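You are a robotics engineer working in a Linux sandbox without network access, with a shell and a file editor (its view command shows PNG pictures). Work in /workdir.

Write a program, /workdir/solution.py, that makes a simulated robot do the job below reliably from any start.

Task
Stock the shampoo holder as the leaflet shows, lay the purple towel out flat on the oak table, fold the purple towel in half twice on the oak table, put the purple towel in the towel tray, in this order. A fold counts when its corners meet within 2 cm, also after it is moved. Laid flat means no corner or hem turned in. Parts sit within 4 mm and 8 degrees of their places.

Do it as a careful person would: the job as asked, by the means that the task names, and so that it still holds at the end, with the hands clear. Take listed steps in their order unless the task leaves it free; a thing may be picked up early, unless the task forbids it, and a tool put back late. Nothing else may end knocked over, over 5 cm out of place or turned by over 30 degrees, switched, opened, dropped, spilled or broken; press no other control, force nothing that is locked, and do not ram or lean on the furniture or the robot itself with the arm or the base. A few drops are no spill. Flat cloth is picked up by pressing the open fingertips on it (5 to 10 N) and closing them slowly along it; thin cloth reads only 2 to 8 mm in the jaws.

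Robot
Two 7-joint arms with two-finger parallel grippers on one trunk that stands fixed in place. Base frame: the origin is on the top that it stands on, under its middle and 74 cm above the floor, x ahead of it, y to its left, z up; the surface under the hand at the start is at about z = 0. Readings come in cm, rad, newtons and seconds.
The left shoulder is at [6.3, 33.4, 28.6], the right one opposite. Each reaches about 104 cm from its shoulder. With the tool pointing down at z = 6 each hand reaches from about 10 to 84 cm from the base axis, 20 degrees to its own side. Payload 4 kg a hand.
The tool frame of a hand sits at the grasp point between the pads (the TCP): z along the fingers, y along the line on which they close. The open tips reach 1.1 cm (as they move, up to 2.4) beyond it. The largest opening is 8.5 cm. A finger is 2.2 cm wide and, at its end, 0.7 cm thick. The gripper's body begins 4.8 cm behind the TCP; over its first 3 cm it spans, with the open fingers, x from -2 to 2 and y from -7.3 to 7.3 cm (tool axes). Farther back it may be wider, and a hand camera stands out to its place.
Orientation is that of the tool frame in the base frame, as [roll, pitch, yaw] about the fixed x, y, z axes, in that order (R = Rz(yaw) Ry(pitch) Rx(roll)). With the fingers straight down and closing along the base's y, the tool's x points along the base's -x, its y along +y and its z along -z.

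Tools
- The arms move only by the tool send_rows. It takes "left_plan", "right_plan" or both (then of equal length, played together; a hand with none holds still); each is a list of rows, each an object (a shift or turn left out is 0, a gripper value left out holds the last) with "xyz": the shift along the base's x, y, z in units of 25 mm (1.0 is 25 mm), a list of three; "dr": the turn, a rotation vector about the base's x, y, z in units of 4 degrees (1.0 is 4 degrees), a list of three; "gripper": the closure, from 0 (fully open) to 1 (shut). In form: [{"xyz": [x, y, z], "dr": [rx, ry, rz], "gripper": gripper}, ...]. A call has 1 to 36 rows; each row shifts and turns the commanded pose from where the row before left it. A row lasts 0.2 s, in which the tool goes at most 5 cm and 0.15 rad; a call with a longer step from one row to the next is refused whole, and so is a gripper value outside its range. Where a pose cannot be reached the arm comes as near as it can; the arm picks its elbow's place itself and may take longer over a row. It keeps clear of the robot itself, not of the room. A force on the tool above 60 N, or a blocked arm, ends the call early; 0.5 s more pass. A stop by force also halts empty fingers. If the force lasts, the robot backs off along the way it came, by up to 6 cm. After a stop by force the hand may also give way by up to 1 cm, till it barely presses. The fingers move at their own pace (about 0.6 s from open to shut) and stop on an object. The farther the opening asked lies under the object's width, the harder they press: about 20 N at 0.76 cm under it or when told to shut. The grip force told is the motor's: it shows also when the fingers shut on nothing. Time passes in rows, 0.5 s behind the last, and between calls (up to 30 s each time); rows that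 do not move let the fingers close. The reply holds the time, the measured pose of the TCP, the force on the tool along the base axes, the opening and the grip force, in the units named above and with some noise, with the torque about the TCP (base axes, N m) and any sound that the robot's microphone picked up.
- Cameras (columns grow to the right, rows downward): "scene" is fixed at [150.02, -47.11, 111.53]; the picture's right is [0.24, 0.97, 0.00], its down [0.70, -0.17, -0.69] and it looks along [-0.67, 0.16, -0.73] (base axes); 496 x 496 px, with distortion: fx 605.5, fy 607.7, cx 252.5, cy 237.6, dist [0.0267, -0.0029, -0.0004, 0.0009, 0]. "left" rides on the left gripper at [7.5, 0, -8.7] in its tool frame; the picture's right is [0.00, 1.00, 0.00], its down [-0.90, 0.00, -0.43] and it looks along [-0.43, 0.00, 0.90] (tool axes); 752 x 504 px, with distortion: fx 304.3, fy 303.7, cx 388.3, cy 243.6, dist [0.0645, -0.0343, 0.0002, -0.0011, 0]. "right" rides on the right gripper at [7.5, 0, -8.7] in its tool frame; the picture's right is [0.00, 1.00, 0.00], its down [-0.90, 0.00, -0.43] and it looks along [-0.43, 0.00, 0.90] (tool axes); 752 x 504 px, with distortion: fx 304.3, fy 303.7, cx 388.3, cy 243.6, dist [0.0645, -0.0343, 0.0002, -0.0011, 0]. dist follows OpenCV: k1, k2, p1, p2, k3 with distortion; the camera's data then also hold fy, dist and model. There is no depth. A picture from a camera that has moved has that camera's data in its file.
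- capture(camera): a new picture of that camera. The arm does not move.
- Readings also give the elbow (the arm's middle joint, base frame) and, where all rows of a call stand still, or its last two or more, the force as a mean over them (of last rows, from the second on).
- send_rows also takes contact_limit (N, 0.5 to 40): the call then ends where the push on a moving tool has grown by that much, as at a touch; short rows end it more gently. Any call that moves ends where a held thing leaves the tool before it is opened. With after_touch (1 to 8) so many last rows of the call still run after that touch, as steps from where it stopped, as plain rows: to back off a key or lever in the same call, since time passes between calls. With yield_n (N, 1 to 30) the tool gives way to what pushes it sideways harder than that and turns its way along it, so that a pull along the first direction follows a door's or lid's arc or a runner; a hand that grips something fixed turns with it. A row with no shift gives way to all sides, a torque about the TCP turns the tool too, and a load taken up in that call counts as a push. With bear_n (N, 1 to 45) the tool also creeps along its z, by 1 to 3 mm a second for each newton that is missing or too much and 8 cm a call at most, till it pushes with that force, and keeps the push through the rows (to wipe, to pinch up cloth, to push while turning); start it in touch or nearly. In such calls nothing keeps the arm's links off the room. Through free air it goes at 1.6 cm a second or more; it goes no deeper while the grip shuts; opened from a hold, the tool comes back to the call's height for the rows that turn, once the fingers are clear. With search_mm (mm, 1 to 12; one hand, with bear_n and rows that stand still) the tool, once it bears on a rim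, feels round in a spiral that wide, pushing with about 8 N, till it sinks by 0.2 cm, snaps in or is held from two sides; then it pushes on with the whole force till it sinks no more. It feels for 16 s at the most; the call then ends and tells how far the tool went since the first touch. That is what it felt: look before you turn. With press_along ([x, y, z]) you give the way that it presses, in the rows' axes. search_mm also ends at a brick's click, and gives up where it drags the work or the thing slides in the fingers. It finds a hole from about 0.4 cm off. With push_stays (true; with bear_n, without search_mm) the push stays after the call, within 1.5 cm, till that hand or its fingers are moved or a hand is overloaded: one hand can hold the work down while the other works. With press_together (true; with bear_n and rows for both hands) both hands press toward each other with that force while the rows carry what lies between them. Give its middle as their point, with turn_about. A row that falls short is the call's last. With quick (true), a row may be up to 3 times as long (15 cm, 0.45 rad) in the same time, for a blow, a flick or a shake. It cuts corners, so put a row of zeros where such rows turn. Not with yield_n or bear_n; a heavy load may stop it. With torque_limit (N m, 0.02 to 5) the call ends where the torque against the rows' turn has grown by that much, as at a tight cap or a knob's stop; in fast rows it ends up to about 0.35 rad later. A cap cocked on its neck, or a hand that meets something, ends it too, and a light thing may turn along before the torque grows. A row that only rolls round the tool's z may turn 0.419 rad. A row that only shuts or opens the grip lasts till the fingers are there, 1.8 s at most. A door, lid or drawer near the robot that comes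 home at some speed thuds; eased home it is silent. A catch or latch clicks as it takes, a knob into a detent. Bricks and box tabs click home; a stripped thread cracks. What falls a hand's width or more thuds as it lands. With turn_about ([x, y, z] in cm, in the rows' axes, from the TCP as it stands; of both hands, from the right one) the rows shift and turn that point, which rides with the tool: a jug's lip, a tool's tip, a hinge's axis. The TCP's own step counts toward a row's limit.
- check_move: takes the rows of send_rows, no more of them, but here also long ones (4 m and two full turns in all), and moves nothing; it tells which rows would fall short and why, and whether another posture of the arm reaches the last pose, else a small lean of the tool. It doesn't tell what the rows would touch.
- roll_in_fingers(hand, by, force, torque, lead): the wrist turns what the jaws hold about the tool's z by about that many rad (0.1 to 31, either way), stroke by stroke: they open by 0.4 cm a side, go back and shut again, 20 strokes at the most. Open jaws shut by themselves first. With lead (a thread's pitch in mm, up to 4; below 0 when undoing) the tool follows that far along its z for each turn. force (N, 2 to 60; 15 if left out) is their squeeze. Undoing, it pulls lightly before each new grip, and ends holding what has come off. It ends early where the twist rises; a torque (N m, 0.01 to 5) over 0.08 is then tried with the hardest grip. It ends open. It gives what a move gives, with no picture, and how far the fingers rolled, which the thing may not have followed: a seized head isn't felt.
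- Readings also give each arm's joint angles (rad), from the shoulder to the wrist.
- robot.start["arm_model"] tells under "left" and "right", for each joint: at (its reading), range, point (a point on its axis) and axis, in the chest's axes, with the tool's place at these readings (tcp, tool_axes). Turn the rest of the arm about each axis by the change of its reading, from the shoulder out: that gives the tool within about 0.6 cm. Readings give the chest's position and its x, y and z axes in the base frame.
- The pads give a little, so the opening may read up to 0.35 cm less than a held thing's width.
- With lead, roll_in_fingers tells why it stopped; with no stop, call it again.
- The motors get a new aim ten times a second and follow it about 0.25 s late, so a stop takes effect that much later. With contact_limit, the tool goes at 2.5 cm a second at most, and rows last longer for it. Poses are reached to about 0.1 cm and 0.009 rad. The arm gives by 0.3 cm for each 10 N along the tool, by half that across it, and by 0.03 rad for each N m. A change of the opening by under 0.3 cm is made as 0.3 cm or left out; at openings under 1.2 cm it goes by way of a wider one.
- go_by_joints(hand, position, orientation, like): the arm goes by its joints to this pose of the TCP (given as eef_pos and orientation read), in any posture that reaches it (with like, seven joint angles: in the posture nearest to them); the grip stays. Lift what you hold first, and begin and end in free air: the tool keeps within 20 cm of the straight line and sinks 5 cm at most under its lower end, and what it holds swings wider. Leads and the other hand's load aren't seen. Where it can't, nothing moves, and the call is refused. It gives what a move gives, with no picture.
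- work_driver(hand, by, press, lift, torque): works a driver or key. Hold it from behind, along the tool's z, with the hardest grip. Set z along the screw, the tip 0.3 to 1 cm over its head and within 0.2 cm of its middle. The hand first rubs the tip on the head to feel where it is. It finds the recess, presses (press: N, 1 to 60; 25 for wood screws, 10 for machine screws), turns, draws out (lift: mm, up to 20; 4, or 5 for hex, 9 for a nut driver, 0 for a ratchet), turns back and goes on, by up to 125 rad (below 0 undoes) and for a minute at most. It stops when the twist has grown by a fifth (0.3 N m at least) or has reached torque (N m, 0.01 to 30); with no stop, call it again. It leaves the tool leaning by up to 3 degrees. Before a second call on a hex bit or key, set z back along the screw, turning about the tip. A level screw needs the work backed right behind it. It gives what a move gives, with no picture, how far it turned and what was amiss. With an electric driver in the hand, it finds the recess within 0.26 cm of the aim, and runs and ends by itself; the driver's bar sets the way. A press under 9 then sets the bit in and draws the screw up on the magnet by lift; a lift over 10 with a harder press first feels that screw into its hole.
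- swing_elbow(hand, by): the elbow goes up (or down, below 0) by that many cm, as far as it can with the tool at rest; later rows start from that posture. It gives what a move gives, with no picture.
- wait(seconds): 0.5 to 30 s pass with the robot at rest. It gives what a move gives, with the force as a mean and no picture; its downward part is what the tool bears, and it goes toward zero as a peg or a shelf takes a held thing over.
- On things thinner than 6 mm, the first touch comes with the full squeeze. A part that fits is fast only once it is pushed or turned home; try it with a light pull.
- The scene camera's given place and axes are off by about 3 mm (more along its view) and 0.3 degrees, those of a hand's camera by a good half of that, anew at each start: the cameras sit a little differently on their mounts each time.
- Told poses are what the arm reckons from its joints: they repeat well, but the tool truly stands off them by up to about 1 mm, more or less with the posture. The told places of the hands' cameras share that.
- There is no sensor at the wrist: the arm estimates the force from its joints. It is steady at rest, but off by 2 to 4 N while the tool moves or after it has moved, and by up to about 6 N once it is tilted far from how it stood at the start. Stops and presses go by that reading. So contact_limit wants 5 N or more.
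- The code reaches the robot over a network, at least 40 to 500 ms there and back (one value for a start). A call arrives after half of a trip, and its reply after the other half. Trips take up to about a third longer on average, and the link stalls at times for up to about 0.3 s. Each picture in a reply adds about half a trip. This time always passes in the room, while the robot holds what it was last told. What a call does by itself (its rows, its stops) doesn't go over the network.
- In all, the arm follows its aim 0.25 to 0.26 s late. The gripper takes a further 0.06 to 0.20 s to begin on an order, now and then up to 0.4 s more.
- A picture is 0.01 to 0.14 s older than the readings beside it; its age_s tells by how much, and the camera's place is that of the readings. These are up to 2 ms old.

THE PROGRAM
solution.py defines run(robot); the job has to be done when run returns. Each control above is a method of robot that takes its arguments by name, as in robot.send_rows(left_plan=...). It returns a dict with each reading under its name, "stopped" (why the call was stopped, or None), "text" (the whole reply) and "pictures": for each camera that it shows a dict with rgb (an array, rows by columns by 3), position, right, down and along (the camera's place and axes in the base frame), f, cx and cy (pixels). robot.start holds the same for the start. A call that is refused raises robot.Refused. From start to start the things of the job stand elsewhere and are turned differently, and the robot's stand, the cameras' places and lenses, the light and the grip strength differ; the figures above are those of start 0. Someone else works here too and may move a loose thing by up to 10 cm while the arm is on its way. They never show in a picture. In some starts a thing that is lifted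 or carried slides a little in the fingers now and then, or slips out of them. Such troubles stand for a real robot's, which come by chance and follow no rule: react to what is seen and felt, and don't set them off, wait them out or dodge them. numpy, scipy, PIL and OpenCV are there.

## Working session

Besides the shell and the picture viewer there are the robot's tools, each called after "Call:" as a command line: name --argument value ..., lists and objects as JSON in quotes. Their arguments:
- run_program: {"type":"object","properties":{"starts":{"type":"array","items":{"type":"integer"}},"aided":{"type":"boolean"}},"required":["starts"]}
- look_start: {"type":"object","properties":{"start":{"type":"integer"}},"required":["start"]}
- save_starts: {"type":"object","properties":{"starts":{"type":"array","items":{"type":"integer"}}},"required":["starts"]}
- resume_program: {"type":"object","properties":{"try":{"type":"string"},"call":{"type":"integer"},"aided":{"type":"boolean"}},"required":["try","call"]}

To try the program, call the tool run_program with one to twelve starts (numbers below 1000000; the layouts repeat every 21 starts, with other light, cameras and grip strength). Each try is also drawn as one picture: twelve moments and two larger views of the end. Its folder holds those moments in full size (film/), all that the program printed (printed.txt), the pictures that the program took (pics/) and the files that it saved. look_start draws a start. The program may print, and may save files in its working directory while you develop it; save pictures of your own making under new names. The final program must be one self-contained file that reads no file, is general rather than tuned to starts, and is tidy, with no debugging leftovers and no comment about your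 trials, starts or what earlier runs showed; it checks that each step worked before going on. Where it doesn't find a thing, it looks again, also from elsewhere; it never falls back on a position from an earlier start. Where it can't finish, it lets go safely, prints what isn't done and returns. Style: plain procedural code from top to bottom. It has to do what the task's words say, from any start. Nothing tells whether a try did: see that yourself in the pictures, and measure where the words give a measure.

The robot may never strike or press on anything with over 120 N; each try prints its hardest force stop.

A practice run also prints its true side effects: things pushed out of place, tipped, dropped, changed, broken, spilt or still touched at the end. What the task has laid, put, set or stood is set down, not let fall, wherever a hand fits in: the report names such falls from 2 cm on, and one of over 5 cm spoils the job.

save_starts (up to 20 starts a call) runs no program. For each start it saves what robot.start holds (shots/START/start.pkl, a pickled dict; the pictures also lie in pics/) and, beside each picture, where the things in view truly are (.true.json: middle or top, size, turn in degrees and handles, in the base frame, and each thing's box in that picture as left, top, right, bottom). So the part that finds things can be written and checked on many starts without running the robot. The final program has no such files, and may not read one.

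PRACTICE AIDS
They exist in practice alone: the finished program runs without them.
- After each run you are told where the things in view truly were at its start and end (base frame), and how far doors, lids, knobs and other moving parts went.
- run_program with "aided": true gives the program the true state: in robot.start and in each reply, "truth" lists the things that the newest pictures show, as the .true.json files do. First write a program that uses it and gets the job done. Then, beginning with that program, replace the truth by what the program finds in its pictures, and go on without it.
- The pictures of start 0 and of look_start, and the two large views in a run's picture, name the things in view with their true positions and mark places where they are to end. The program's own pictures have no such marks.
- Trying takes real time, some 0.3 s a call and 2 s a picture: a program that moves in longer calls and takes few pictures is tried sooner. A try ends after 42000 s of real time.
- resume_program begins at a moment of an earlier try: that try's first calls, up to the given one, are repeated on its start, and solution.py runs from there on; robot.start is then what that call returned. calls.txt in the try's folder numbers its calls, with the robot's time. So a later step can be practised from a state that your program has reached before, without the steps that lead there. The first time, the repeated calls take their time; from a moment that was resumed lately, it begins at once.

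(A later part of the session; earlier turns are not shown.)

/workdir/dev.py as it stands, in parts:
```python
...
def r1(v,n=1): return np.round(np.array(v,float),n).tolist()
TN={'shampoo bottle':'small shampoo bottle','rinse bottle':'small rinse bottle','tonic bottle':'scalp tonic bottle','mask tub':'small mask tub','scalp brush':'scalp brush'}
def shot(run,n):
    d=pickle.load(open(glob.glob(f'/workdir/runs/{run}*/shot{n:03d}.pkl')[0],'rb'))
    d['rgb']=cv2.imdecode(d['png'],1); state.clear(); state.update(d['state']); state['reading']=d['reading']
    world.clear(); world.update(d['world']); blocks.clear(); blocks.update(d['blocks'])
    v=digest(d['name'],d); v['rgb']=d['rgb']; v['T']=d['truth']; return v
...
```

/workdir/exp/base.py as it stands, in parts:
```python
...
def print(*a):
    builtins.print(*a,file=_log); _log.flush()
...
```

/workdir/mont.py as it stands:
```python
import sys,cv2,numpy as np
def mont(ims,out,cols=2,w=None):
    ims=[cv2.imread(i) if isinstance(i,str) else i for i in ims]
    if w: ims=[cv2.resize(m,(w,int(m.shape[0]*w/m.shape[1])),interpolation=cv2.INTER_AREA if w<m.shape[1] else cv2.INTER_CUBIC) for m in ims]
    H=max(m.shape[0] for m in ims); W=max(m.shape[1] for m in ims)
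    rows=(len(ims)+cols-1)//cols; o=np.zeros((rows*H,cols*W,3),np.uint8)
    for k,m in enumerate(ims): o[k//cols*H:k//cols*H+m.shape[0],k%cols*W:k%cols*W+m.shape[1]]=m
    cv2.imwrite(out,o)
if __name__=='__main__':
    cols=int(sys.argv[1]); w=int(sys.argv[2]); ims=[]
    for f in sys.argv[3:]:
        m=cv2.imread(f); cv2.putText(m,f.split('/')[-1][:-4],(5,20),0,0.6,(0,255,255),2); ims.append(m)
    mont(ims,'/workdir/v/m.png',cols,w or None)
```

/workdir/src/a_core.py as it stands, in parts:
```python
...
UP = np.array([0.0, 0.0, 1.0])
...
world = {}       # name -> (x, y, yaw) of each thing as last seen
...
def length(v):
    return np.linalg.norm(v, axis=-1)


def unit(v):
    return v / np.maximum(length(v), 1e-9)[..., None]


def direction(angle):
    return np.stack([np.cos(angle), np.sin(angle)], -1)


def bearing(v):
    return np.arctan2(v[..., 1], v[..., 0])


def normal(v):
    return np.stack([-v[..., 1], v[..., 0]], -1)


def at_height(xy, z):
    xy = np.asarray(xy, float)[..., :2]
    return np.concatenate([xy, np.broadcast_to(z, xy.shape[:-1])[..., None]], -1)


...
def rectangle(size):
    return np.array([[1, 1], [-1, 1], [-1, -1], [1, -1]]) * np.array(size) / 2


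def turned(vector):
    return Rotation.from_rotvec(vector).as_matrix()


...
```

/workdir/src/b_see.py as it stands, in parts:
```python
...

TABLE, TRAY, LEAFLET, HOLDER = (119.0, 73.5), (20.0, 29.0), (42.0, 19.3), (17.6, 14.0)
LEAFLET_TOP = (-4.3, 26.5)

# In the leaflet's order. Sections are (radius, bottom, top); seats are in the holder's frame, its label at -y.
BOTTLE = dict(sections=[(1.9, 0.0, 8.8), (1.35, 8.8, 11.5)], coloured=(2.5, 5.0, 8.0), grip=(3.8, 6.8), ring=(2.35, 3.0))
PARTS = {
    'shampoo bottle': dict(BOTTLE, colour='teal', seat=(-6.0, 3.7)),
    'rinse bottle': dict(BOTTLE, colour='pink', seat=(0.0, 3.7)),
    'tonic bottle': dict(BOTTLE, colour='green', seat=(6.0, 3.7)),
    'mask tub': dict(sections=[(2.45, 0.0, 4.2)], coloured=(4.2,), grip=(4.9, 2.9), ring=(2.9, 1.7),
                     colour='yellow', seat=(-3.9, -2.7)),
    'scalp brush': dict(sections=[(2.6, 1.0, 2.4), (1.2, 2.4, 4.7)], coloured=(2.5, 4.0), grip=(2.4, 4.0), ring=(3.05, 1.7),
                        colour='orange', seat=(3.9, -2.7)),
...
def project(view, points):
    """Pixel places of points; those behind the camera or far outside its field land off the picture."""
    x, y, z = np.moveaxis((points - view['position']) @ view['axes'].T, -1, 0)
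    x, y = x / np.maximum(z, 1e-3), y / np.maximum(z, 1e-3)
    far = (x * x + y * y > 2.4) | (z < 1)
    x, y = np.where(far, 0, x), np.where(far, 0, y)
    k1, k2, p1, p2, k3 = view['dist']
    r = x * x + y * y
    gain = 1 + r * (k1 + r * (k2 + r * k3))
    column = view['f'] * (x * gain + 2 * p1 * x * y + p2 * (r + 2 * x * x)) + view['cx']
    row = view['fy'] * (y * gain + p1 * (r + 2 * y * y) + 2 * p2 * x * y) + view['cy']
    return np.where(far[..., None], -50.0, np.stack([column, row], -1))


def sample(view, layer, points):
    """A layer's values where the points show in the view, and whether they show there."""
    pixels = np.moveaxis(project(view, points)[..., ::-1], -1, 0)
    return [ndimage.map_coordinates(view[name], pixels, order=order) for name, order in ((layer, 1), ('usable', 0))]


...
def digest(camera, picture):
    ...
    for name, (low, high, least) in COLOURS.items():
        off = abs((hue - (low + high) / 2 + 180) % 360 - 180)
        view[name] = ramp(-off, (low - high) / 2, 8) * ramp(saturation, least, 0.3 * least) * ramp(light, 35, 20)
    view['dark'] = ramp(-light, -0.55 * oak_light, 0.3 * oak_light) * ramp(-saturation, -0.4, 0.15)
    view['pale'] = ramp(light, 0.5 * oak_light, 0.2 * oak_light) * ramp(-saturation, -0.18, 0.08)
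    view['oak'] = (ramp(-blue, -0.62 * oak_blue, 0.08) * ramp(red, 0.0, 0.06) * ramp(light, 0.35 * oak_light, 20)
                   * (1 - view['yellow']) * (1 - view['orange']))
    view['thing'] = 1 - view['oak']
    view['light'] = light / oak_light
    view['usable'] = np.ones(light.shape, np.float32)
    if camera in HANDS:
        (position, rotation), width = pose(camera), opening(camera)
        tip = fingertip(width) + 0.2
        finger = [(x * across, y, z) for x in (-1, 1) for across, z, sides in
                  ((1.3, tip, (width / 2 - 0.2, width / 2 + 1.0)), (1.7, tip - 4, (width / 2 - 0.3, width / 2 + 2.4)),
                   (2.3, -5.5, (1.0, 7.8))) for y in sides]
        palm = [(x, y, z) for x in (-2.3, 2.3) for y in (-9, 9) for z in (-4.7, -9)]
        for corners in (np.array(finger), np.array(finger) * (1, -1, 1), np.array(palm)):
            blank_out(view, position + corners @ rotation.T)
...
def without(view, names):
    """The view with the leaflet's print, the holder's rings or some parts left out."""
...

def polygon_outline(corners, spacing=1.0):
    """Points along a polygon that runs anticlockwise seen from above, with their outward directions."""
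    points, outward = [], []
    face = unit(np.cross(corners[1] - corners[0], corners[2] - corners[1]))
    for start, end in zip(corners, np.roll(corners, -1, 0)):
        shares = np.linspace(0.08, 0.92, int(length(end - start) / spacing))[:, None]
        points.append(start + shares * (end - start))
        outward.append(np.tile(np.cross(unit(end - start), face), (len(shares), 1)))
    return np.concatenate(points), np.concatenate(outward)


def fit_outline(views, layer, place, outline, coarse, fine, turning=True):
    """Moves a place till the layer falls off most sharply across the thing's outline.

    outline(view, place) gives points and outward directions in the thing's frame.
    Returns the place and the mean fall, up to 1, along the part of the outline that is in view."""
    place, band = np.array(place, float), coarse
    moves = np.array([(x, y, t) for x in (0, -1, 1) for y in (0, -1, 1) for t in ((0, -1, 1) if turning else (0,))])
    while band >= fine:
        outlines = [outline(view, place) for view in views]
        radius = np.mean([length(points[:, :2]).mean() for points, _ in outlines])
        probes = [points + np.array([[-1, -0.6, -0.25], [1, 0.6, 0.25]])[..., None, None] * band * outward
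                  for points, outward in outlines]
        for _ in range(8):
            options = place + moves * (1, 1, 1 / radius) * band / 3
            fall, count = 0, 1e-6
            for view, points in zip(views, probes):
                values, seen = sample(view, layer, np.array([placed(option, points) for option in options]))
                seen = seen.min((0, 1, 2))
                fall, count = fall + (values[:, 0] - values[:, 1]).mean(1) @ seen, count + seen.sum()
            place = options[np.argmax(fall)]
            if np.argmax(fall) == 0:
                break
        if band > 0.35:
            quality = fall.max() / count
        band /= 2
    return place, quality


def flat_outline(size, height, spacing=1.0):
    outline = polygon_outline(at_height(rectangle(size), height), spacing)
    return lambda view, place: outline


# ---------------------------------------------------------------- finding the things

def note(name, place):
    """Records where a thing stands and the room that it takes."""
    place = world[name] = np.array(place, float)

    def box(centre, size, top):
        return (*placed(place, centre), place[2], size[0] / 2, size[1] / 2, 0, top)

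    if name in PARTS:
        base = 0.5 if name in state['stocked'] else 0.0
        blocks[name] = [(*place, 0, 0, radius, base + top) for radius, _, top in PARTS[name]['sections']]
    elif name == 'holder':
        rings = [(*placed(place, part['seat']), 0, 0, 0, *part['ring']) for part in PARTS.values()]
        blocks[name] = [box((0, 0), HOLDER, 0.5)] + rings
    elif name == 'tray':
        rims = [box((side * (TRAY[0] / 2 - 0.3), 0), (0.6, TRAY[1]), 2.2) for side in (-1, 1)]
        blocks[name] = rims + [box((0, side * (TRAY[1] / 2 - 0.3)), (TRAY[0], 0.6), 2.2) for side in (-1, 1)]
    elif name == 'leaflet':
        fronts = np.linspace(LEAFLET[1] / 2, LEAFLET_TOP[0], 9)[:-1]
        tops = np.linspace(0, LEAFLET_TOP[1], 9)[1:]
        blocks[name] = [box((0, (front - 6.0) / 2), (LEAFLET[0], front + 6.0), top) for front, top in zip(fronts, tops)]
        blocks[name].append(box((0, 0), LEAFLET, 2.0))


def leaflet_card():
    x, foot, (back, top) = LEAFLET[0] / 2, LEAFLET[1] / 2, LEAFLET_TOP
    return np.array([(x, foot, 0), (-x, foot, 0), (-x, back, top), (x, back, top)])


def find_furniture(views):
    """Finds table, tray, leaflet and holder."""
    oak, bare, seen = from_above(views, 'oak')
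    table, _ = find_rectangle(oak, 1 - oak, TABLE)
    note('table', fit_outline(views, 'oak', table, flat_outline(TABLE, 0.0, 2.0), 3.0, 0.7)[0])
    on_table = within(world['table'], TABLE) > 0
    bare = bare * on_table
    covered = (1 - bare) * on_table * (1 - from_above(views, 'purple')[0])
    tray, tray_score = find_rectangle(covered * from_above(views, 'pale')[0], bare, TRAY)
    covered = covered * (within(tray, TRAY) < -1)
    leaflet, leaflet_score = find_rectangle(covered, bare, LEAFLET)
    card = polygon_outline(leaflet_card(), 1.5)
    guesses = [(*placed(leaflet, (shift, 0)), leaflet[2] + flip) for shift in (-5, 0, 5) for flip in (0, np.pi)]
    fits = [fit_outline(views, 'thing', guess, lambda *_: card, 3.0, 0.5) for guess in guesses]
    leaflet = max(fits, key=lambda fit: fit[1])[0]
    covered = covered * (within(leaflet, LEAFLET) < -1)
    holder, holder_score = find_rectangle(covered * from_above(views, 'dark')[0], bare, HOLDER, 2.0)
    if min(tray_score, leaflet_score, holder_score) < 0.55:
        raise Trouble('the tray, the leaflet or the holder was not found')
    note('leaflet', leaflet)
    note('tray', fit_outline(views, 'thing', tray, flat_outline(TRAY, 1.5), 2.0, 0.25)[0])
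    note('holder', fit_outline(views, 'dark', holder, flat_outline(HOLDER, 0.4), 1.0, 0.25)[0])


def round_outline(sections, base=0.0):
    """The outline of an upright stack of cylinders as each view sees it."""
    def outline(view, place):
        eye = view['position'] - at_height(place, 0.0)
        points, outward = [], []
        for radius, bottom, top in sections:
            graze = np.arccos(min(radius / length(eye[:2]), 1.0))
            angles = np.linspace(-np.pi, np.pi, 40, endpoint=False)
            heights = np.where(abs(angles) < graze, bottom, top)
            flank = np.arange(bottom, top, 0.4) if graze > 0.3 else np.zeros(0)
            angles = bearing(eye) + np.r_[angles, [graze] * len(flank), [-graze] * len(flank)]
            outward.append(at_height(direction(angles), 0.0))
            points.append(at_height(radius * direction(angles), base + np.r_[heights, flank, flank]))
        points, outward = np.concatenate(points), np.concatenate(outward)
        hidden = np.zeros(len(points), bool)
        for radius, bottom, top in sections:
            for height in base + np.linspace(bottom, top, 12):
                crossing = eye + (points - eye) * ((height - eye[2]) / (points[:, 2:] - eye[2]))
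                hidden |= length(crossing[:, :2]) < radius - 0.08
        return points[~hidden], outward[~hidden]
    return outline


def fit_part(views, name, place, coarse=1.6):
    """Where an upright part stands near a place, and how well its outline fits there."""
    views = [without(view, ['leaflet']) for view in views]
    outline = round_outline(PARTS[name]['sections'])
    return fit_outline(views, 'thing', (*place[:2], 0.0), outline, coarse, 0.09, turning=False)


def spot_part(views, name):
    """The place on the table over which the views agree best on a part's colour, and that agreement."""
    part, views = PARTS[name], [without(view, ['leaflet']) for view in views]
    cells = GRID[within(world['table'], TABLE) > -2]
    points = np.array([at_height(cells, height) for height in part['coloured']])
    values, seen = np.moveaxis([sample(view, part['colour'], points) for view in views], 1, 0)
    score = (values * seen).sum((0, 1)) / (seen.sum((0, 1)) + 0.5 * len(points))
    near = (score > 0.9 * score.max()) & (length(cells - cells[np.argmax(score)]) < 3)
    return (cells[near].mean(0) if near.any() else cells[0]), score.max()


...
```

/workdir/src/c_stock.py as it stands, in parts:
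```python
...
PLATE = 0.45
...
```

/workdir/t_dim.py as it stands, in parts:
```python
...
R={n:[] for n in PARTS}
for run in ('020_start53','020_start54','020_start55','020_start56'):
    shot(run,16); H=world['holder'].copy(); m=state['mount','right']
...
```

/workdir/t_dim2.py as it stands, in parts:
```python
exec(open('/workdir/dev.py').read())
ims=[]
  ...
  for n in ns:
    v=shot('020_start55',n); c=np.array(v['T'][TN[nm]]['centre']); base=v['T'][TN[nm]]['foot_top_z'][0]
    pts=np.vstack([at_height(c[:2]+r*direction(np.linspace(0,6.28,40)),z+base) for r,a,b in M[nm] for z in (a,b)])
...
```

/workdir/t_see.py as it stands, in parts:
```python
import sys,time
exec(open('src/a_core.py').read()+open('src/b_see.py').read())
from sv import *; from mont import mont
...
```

View /workdir/v/m.png

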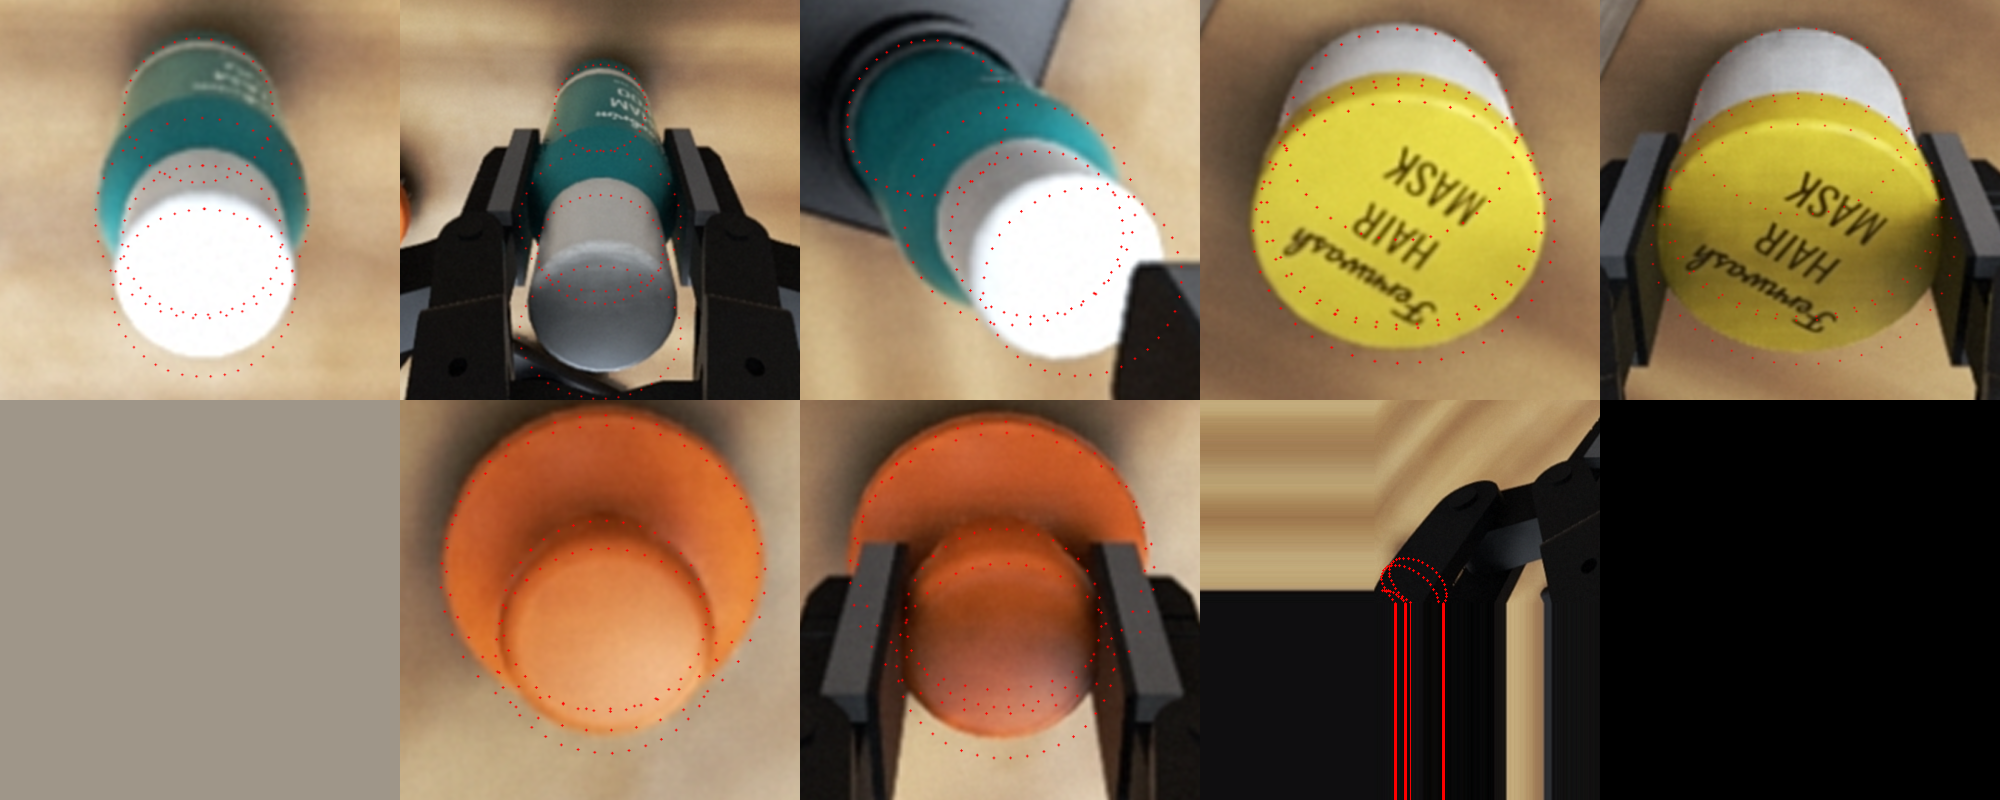

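```bash
cd /workdir && python3 - <<'EOF'
s=open('src/b_see.py').read()
a=s.index('def polygon_outline'); b=s.index('# ---------------------------------------------------------------- finding the things')
s=s[:a]+'''def polygon_outline(corners, spacing=1.0):
    """The outline of a flat polygon: from any eye, its points, their tangents and their outward directions."""
    points, tangents = [], []
    for start, end in zip(corners, np.roll(corners, -1, 0)):
        shares = np.linspace(0.08, 0.92, int(length(end - start) / spacing))[:, None]
        points.append(start + shares * (end - start))
        tangents.append(np.tile(unit(end - start), (len(shares), 1)))
    points, tangents = np.concatenate(points), np.concatenate(tangents)
    return lambda eye: (points, tangents, points - corners.mean(0))


def round_outline(sections):
    """The same for a stack of cylinders along z, whose outline depends on the eye."""
    def outline(eye):
        pieces = []
        for radius, bottom, top in sections:
            graze = np.arccos(min(radius / length(eye[:2]), 1.0))
            angles = np.linspace(-np.pi, np.pi, 48, endpoint=False)
            near_end, far_end = (top, bottom) if eye[2] > (top + bottom) / 2 else (bottom, top)
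            heights = np.where((abs(angles) < graze) & ((eye[2] > top) | (eye[2] < bottom)), far_end, near_end)
            flank = np.arange(bottom, top, 0.3) if graze > 0.3 else np.zeros(0)
            radial = direction(bearing(eye) + np.r_[angles, [graze] * len(flank), [-graze] * len(flank)])
            points = at_height(radius * radial, np.r_[heights, flank, flank])
            tangents = np.vstack([at_height(normal(radial[:len(angles)]), 0.0), np.tile(UP, (2 * len(flank), 1))])
            pieces.append((points, tangents, points - (top + bottom) / 2 * UP))
        points, tangents, outward = map(np.concatenate, zip(*pieces))
        rays = eye + (points - eye) * np.linspace(0.5, 1.6, 220)[:, None, None]
        inside = [(length(rays[..., :2]) < radius - 0.05) & (rays[..., 2] > bottom) & (rays[..., 2] < top)
                  for radius, bottom, top in sections]
        free = ~np.any(inside, (0, 1))
        return points[free], tangents[free], outward[free]
    return outline


def fit_outline(views, layer, frame, outline, freedoms, coarse, fine):
    """Moves a frame (origin, rotation) till the thing's outline lies where the layer falls off.

    Freedoms are the allowed motions, each a shift and a turn. Returns the frame and the mean fall, up to 1."""
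    (origin, rotation), quality = frame, 0.0
    for band in np.geomspace(coarse, fine, 8):
        steps, found = np.linspace(-band, band, 21), []
        for view in views:
            points, tangents, outward = (part @ rotation.T for part in outline((view['position'] - origin) @ rotation))
            across = unit(np.cross(origin + points - view['position'], tangents))
            across *= np.sign((across * outward).sum(1, keepdims=True))
            values, seen = sample(view, layer, origin + points + steps[:, None, None] * across)
            falls = np.maximum(values[:-2] - values[2:], 0) ** 2
            offsets = steps[1:-1] @ falls / (falls.sum(0) + 1e-9)
            strength = np.maximum(values[:7].mean(0) - values[-7:].mean(0), 0)
            motion = np.c_[across, np.cross(points, across)] @ freedoms.T
            found.append(np.c_[offsets, strength, length(points), motion][seen.min(0) > 0])
        found = np.concatenate(found)
        if len(found) < 10:
            return frame, 0.0
        offsets, strength, motion, change = found[:, 0], found[:, 1], found[:, 3:], np.zeros(len(freedoms))
        damping = 0.02 * np.diag(length(freedoms[:, :3]) ** 2 + (found[:, 2].mean() * length(freedoms[:, 3:])) ** 2)
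        for scale in (1.0, 0.5, 0.25, 0.25):
            weights = strength / (1 + ((offsets - motion @ change) / (scale * band)) ** 2) ** 2
            change = np.linalg.solve(motion.T * weights @ motion + damping, motion.T * weights @ offsets)
        twist = change @ freedoms
        origin, rotation, quality = origin + twist[:3], turned(twist[3:]) @ rotation, strength.mean()
    return (origin, rotation), quality


def fit_place(views, layer, place, corners, coarse, fine):
    """The same for a flat polygon on a thing that can slide and turn on the table."""
    frame = at_height(place, 0.0), turned(place[2] * UP)
    outline = polygon_outline(corners, np.ptp(corners[:, 0]) / 40)
    (origin, rotation), quality = fit_outline(views, layer, frame, outline, np.eye(6)[[0, 1, 5]], coarse, fine)
    return np.r_[origin[:2], bearing(rotation[:, 0])], quality


'''+s[b:]
s=s.replace("fit_outline(views, 'oak', table, flat_outline(TABLE, 0.0, 2.0), 3.0, 0.7)[0]","fit_place(views[:-1], 'oak', table, at_height(rectangle(TABLE), 0.0), 3.0, 1.0)[0]")
s=s.replace("    card = polygon_outline(leaflet_card(), 1.5)\n","")
s=s.replace("fit_outline(views, 'thing', guess, lambda *_: card, 3.0, 0.5)","fit_place(views, 'thing', guess, leaflet_card(), 4.0, 1.2)")
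s=s.replace("fit_outline(views, 'thing', tray, flat_outline(TRAY, 1.5), 2.0, 0.25)[0]","fit_place(views, 'thing', tray, at_height(rectangle(TRAY), 2.2), 2.5, 1.0)[0]")
s=s.replace("fit_outline(views, 'dark', holder, flat_outline(HOLDER, 0.4), 1.0, 0.25)[0]","fit_place(views, 'dark', holder, at_height(rectangle(HOLDER), PLATE), 1.5, 0.8)[0]")
a=s.index('def round_outline(sections, base'); b=s.index('def spot_part')
s=s[:a]+'''def fit_part(views, name, frame, freedoms, coarse=1.5):
    """Fits a part's frame, at its foot with z along its axis, to the views."""
    views = [dict(without(view, ['leaflet']), own=np.maximum(view[PARTS[name]['colour']], view['pale'])) for view in views]
    return fit_outline(views, 'own', frame, round_outline(PARTS[name]['sections']), freedoms, coarse, 0.25)


'''+s[b:]
s=s.replace("(42.0, 19.3), (17.6, 14.0)","(42.0, 19.3), (17.25, 13.7)").replace("LEAFLET_TOP = (-4.3, 26.5)","LEAFLET_TOP = (-4.3, 26.5)\nPLATE = 0.8")
s=s.replace("(-6.0, 3.7)","(-5.92, 3.58)").replace("(0.0, 3.7)","(0.0, 3.58)").replace("(6.0, 3.7)","(5.92, 3.58)").replace("3.9, -2.7)","3.9, -2.88)").replace("(2.9, 1.7)","(2.85, 2.2)").replace("(3.05, 1.7)","(3.0, 2.2)")
s=s.replace("[box((0, 0), HOLDER, 0.5)]","[box((0, 0), HOLDER, PLATE)]").replace("base = 0.5 if","base = PLATE if")
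s=s.replace("    view['light'] = light / oak_light\n","    view['light'] = light / oak_light\n    view['shade'] = -np.sqrt(view['light'])\n")
open('src/b_see.py','w').write(s)
EOF
cat > t_dim3.py <<'EOF'
exec(open('/workdir/dev.py').read())
from scipy.optimize import minimize
RUNS=('020_start53','020_start54','020_start55','020_start56')
XY=np.eye(6)[:2]
def data(nm):
    k=list(PARTS).index(nm); out=[]
    for run in RUNS:
        V=[shot(run,17+6*k+j) for j in (0,1,2)]; v=V[0]
        f,q=fit_part([v],nm,(at_height(world[nm],0),np.eye(3)),XY)
        for v in V:
            w=dict(without(v,['leaflet']),own=np.maximum(v[PARTS[nm]['colour']],v['pale'])); out.append(({k:w[k] for k in('own','usable','position','axes','f','fy','cx','cy','dist')},f[0]))
    return out
def cost(sec,D):
    tot=[]
    for v,o in D:
        P,T,O=round_outline(sec)(v['position']-o); A=unit(np.cross(o+P-v['position'],T)); A*=np.sign((A*O).sum(1,keepdims=True))
        st=np.linspace(-0.3,0.3,21); val,seen=sample(v,'own',o+P+st[:,None,None]*A); f=np.maximum(val[:-2]-val[2:],0)**2; off=st[1:-1]@f/(f.sum(0)+1e-9)
        s=np.maximum(val[:4].mean(0)-val[-4:].mean(0),0)*seen.min(0)
        tot.append((s*np.log1p((off/0.04)**2)).sum()/(s.sum()+1e-6))
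    return np.mean(tot)
for nms,x0,mk in ((['shampoo bottle','rinse bottle','tonic bottle'],[1.9,0.1,8.2,1.35,11.35],lambda x:[(x[0],x[1],x[2]),(x[3],x[2],x[4])]),
   (['mask tub'],[2.35,0.1,2.45,3.1,4.1],lambda x:[(x[0],x[1],x[3]),(x[2],x[3],x[4])]),
   (['scalp brush'],[2.55,0.9,1.6,1.45,4.4],lambda x:[(x[0],x[1],x[2]),(x[3],x[2],x[4])])):
    for it in range(2):
        for nm in nms: PARTS[nm]['sections']=mk(x0)
        D=sum([data(nm) for nm in nms],[])
        r=minimize(lambda x:cost(mk(x),D),x0,method='Nelder-Mead',options=dict(maxfev=130,initial_simplex=np.vstack([x0,x0+0.08*np.eye(5)]))); print(nms[0],round(cost(mk(x0),D),3),round(r.fun,3),r1(r.x,2)); x0=r.x
EOF
time python3 t_dim3.py
```

```text
shampoo bottle 1.734 1.574 [1.79, 0.19, 8.34, 1.38, 11.15]
shampoo bottle 1.373 1.358 [1.79, 0.27, 8.32, 1.37, 11.22]
mask tub 1.19 0.83 [1.98, 0.2, 2.49, 3.33, 3.87]
mask tub 0.831 0.775 [1.91, 0.4, 2.47, 3.06, 3.91]
scalp brush 1.029 0.79 [2.56, 0.74, 1.32, 1.33, 4.43]
scalp brush 0.809 0.802 [2.55, 0.74, 1.34, 1.33, 4.44]
real	0m42.113s
user	0m41.983s
sys	0m0.243s
```

```bash
cd /workdir; ls; ls src exp; wc -l src/*; cat src/a_core.py
```

```text
colstat.py
dev.py
exp
lib0.py
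maps.py
mont.py
pics
runs
shots
solution.py
src
start0
sv.py
t_col.py
t_core.py
t_dim.py
t_dim2.py
t_dim3.py
t_leaf.py
t_see.py
t_see2.py
tab.py
v
exp:
base.py
e1.py
e10.py
e11.py
e2.py
e3.py
e4.py
e5.py
e6.py
e7.py
e8.py
e9.py
s1.py
s2.py

src:
a_core.py
b_see.py
c_stock.py
z_dev.py
  337 src/a_core.py
  325 src/b_see.py
  114 src/c_stock.py
   37 src/z_dev.py
  813 total
"""Stock the shampoo holder, then flatten, fold and put away the purple towel.

Lengths are in cm, angles in rad. A pose is (position, rotation matrix) of a hand's TCP;
a path is the same pair with one more leading axis.
"""
import cv2
import numpy as np
from scipy import ndimage
from scipy.spatial.transform import Rotation

HANDS = ('left', 'right')
SIDE = {'left': 1, 'right': -1}
SHOULDER = {'left': np.array([6.0, 33.0, 28.6]), 'right': np.array([6.0, -33.0, 28.6])}
UPPER_ARM, FOREARM, HAND_LENGTH = 42.08, 31.43, 30.95
CAMERA = np.array([7.5, 0.0, -8.7])
OPEN = 8.5
HEADINGS = np.radians(np.arange(0, 360, 15))
UP = np.array([0.0, 0.0, 1.0])

state = {}       # the robot and its latest readings
world = {}       # name -> (x, y, yaw) of each thing as last seen
blocks = {}      # name -> rounded boxes (x, y, yaw, half length, half width, radius, top) to keep clear of
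random = np.random.default_rng(0)


class Trouble(Exception):
    """A step did not go as planned."""


# ---------------------------------------------------------------- geometry

def wrap(angle):
    return (angle + np.pi) % (2 * np.pi) - np.pi


def length(v):
    return np.linalg.norm(v, axis=-1)


def unit(v):
    return v / np.maximum(length(v), 1e-9)[..., None]


def direction(angle):
    return np.stack([np.cos(angle), np.sin(angle)], -1)


def bearing(v):
    return np.arctan2(v[..., 1], v[..., 0])


def normal(v):
    return np.stack([-v[..., 1], v[..., 0]], -1)


def at_height(xy, z):
    xy = np.asarray(xy, float)[..., :2]
    return np.concatenate([xy, np.broadcast_to(z, xy.shape[:-1])[..., None]], -1)


def placed(place, points):
    """Points given in a thing's own frame, in the base frame."""
    points = np.array(points, float)
    axis = direction(place[2])
    points[..., :2] = place[:2] + points[..., :1] * axis + points[..., 1:2] * normal(axis)
    return points


def rectangle(size):
    return np.array([[1, 1], [-1, 1], [-1, -1], [1, -1]]) * np.array(size) / 2


def turned(vector):
    return Rotation.from_rotvec(vector).as_matrix()


def tool(heading, tilt=0.0, roll=0.0):
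    """Fingers down, camera facing along heading; tilt swings the fingers forward, roll to the left."""
    return Rotation.from_euler('ZXY', [heading, roll, np.pi - tilt]).as_matrix()


def heading_of(rotation):
    return bearing(rotation[..., :2, 1]) - np.pi / 2


def fingertip(opening):
    """How far the tips reach beyond the TCP at this opening."""
    return 5.7 * np.sqrt(1 - ((opening / 2 - 0.6) / 5.7) ** 2) - 3.3


# ---------------------------------------------------------------- reach and clearance

def pose(hand):
    reading = state['reading']
    rotation = Rotation.from_euler('xyz', reading[hand + '_orientation']).as_matrix()
    return np.array(reading[hand + '_eef_pos'], float), rotation


def opening(hand):
    return state['reading'][hand + '_width']


def force(hand):
    return np.array(state['reading'][hand + '_force'], float)


def posture(hand, position, rotation):
    """Elbow, wrist, shoulder-to-wrist span, wrist bend and wrist twist with the elbow up."""
    axis = rotation[..., 2]
    wrist = position - HAND_LENGTH * axis
    span = length(wrist - SHOULDER[hand])
    along = unit(wrist - SHOULDER[hand])
    ahead = np.clip((UPPER_ARM ** 2 - FOREARM ** 2 + span ** 2) / (2 * span), 0, UPPER_ARM)[..., None]
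    elbow = SHOULDER[hand] + ahead * along + np.sqrt(UPPER_ARM ** 2 - ahead ** 2) * unit(UP - along[..., 2:] * along)
    forearm = unit(wrist - elbow)
    bend = np.arccos(np.clip((forearm * axis).sum(-1), -1, 1))
    hinge = np.cross(forearm, axis)
    twist = np.arctan2((hinge * rotation[..., 0]).sum(-1), (hinge * rotation[..., 1]).sum(-1))
    return elbow, wrist, span, bend, -twist % (2 * np.pi)


def slack(hand, position, rotation):
    """How far inside the arm's limits each pose lies, roughly in cm; below 0 it is out of reach."""
    _, wrist, span, bend, twist = posture(hand, position, rotation)
    offset = wrist - SHOULDER[hand]
    return np.minimum.reduce([71.5 - span, span - 26.0, 30 * (1.97 - bend), 30 * (bend - 0.3),
                              20 * (np.pi - 0.3 - abs(twist - np.pi)),
                              length(offset[..., :2]) - 14.0, 20 * (2.4 - abs(bearing(offset)))])


def hand_spheres(width):
    """Spheres (x, y, z, radius) in the tool frame that cover fingers, body, camera and wrist."""
    tip = fingertip(width)
    half = [(0.55, width / 2 + 0.35, tip - 0.6, 0.6), (-0.55, width / 2 + 0.35, tip - 0.6, 0.6),
            (0, width / 2 + 0.4, tip - 2.2, 1.15), (0, width / 2 + 0.9, tip - 4.2, 1.6),
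            (0, 0.25 * width + 3.2, -4.6, 1.7), (0, 0.12 * width + 4.3, -6.8, 2.1), (0, 1.6, -6.8, 2.1),
            (7.8, 3.0, -10.2, 2.3)]
    middle = [(7.8, 0, -10.2, 2.3), (5.0, 0, -12.5, 2.5), (0, 0, -11.0, 4.2)]
    middle += [(0, 0, -z, 4.7) for z in (15, 19, 23, 27, 31)]
    return np.array(half + [(x, -y, z, r) for x, y, z, r in half] + middle)


def spheres(hand, position, rotation, width, load=None):
    """Centres and radii for hand, load and arm at each pose, and how many of them are not on the arm.

    A load is rows of (x, y, z in the tool frame, drop straight down from there, radius)."""
    own = np.insert(hand_spheres(width), 3, 0.0, axis=1)
    own = own if load is None else np.vstack([own, load])
    centres = position[..., None, :] + own[:, :3] @ np.swapaxes(rotation, -1, -2) - own[:, 3:4] * UP
    elbow, wrist = (joint[..., None, :] for joint in posture(hand, position, rotation)[:2])
    forearm = wrist + (elbow - wrist) * np.linspace(0.2, 1, 5)[:, None]
    upper_arm = elbow + (SHOULDER[hand] - elbow) * np.linspace(0.12, 0.84, 7)[:, None]
    return np.concatenate([centres, forearm, upper_arm], -2), np.r_[own[:, 4], [4.8] * 5, [5.0] * 7], len(own)


def box_distance(points, boxes):
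    """Distance of each point from the nearest of the rounded boxes."""
    x, y, yaw, half_x, half_y, radius, top = np.array(boxes, float).T
    dx, dy = points[..., :1] - x, points[..., 1:2] - y
    a = abs(dx * np.cos(yaw) + dy * np.sin(yaw)) - half_x
    b = abs(dy * np.cos(yaw) - dx * np.sin(yaw)) - half_y
    side = np.hypot(np.maximum(a, 0), np.maximum(b, 0)) + np.minimum(np.maximum(a, b), 0) - radius
    above = points[..., 2:] - top
    return (np.hypot(np.maximum(side, 0), np.maximum(above, 0)) + np.minimum(np.maximum(side, above), 0)).min(-1)


def stand_boxes(hands=HANDS):
    """The robot's camera post and the feet of the given arms."""
    feet = [(*SHOULDER[hand][:2], 0, 0, 0, 5.5, 35) for hand in hands]
    return [(0, 0, 0, 0, 0, 6.0, 16), (0, 0, 0, 0, 0, 3.5, 150)] + feet


def other(hand):
    return HANDS[1 - HANDS.index(hand)]


def arms_apart(first, second):
    gaps = length(first[0][..., :, None, :] - second[0][..., None, :, :]) - first[1][:, None] - second[1]
    return gaps.min((-1, -2))


def clearance(hand, path, width, load=None, ignore=(), alone=False):
    """The least gap to things, the stand and (unless alone) the other arm at each pose."""
    centres, radii, count = spheres(hand, *path, width, load)
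    boxes = stand_boxes([other(hand)]) + [box for name in blocks if name not in ignore for box in blocks[name]]
    gap = (box_distance(centres, boxes) - radii).min(-1)
    gap = np.minimum(gap, (box_distance(centres, stand_boxes([hand])[-1:]) - radii)[..., :count].min(-1))
    if not alone:
        resting = spheres(other(hand), *pose(other(hand)), opening(other(hand)))
        gap = np.minimum(gap, arms_apart((centres, radii), resting) - 3.0)
    return gap


def leaned(hand, position, rotation, wanted=1.0):
    """The pose leaned outward or inward just enough to be within reach."""
    angles = np.array(sorted(np.arange(-0.6, 1.25, 0.05), key=abs))
    axis = at_height(-normal(unit((position - SHOULDER[hand])[:2])), 0.0)
    options = turned(angles[:, None] * axis) @ rotation
    room = slack(hand, position[None], options)
    return position, options[np.argmax(np.minimum(room, wanted))]


# ---------------------------------------------------------------- motion

def through(routes, step=4.0):
    """Paths of equal length through the way poses of each hand, none turning past the wrist's stop."""
    paths = {hand: ([], []) for hand in routes}
    for leg in range(len(next(iter(routes.values()))) - 1):
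        moves, count = {}, 1
        for hand, poses in routes.items():
            ends = poses[leg:leg + 2]
            joints = [posture(hand, *end) for end in ends]
            start, goal = (bearing(wrist - SHOULDER[hand]) + twist for _, wrist, _, _, twist in joints)
            spin = goal - start + wrap(heading_of(ends[1][1]) - heading_of(ends[0][1]) - goal + start)
            rest = Rotation.from_matrix(turned(-spin * UP) @ ends[1][1] @ ends[0][1].T).as_rotvec()
            moves[hand] = spin, rest
            count = max(count, length(ends[1][0] - ends[0][0]) / step, np.hypot(spin, length(rest)) / 0.135)
        share = np.linspace(0, 1, int(np.ceil(count)) + 1)[1:, None]
        for hand, (spin, rest) in moves.items():
            (start, rotation), (goal, _) = routes[hand][leg:leg + 2]
            paths[hand][0].append(start + share * (goal - start))
            paths[hand][1].append(turned(share * spin * UP) @ turned(share * rest) @ rotation)
    return {hand: (np.concatenate(path[0]), np.concatenate(path[1])) for hand, path in paths.items()}


def path_through(hand, poses, step=4.0):
    return through({hand: poses}, step)[hand]


def call(control, **arguments):
    try:
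        reply = getattr(state['robot'], control)(**arguments)
    except state['robot'].Refused as refusal:
        raise Trouble(f'{control} was refused: {refusal}')
    if 'left_eef_pos' in reply:
        state['reading'] = reply
    return reply


def play(paths, widths=None, **options):
    """Sends the paths, with an opening for each row if given; tells whether they ran to their end."""
    plans = {}
    for hand, (positions, rotations) in paths.items():
        here, facing = pose(hand)
        shifts = np.diff(np.vstack([here, positions]), axis=0) / 2.5
        before = np.concatenate([facing[None], rotations[:-1]])
        turns = Rotation.from_matrix(rotations @ np.swapaxes(before, 1, 2)).as_rotvec(degrees=True) / 4
        plans[hand] = [{'xyz': shift.tolist(), 'dr': turn.tolist()} for shift, turn in zip(shifts, turns)]
        if widths is not None:
            for row, width in zip(plans[hand], np.broadcast_to(widths, len(shifts))):
                row['gripper'] = float(np.clip(1 - width / OPEN, 0, 1))
    for first in range(0, len(next(iter(plans.values()))), 36):
        reply = call('send_rows', **{hand + '_plan': rows[first:first + 36] for hand, rows in plans.items()}, **options)
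        for hand, (positions, rotations) in paths.items():
            here, facing = pose(hand)
            last = min(first + 36, len(positions)) - 1
            astray = Rotation.from_matrix(facing @ rotations[last].T).magnitude()
            if reply['stopped'] or length(here - positions[last]) > 1.5 or astray > 0.12:
                return False
    return True


def move(routes, step=3.0, width=None, **options):
    """Moves each hand straight from where it is through its way poses."""
    return play(through({hand: [pose(hand)] + poses for hand, poses in routes.items()}, step), width, **options)


def set_opening(hands, width):
    row = {'gripper': float(np.clip(1 - width / OPEN, 0, 1))}
    call('send_rows', **{hand + '_plan': [row] for hand in hands})


def detours(hand, start, goal):
    """Ever more roundabout lists of way poses between two poses."""
    def lifted(end, height, shift=(0.0, 0.0)):
        return leaned(hand, at_height(end[0][:2] + shift, max(height, end[0][2])), end[1])

    yield []
    for height in (10, 16, 22, 28, 34, 40, 46):
        yield [lifted(start, height), lifted(goal, height)]
    for _ in range(250):
        height = random.uniform(12, 48)
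        positions, rotations = path_through(hand, [start, goal])
        middle = (start[0] + goal[0]) / 2, rotations[len(rotations) // 2]
        yield [lifted(start, random.uniform(0, height), random.normal(0, 3, 2)),
               lifted(middle, height, random.normal(0, 14, 2)),
               lifted(goal, random.uniform(0, height), random.normal(0, 3, 2))]


def route(hand, start, goal, width, load=None, ignore=(), step=4.0):
    """A path that is within reach and clear of everything, or None."""
    ends = np.array([start[0], goal[0]]), np.array([start[1], goal[1]])
    end_gaps, end_slack = clearance(hand, ends, width, load, ignore), slack(hand, *ends)
    for ways in detours(hand, start, goal):
        positions, rotations = path = path_through(hand, [start] + ways + [goal], min(step, 2.5))
        if slack(hand, *path).min() < min(0, end_slack.min() - 0.3):
            continue
        from_ends = length(positions[:, None] - ends[0])
        needed = np.minimum(2.5, (end_gaps - 0.3 + 0.2 * from_ends).min(1))
        if (clearance(hand, path, width, load, ignore) >= needed).all():
            return path_through(hand, [start] + ways + [goal], step)
    return None


def travel(hand, goal, width=None, load=None, ignore=(), step=4.0):
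    """Takes a hand round all obstacles to a pose, setting its opening on the way if one is given."""
    path = route(hand, pose(hand), goal, max(opening(hand), width or 0), load, ignore, step)
    if path is None:
        raise Trouble(f'the {hand} hand has no free way')
    if not play({hand: path}, width):
        raise Trouble(f'the {hand} hand did not arrive')


def overhead(hand, azimuth, radius=42.0, height=42.0, tilt=-0.45):
    """A high pose, its azimuth counted toward the arm's own side."""
    azimuth *= SIDE[hand]
    return at_height(SHOULDER[hand][:2] + radius * direction(azimuth), height), tool(azimuth + np.pi, tilt)


def park(hand):
    goal = overhead(hand, 0.7, radius=38.0, height=38.0, tilt=-0.2)
    if length(pose(hand)[0] - goal[0]) > 1:
        travel(hand, goal)


def straighten(hand, goal):
    """Lifts a hand clear, then goes to a high pose in the elbow-up posture that all plans assume."""
    position, rotation = pose(hand)
    if position[2] < 36:
        inward = unit(position - SHOULDER[hand])[:2] * np.clip(length((position - SHOULDER[hand])[:2]) - 55, 0, 6)
        move({hand: [(at_height(position[:2] - inward, 37.0), rotation)]})
    elbow, wrist, span, bend, twist = posture(hand, *goal)
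    flex = np.arccos((span ** 2 - UPPER_ARM ** 2 - FOREARM ** 2) / (2 * UPPER_ARM * FOREARM))
    joints = [-SIDE[hand] * bearing(wrist - SHOULDER[hand]), np.arccos(unit(elbow - SHOULDER[hand])[2]),
              0, flex, 0, bend, SIDE[hand] * (np.pi - twist)]
    call('go_by_joints', hand=hand, position=goal[0].tolist(), like=[float(angle) for angle in joints],
         orientation=Rotation.from_matrix(goal[1]).as_euler('xyz').tolist())
```

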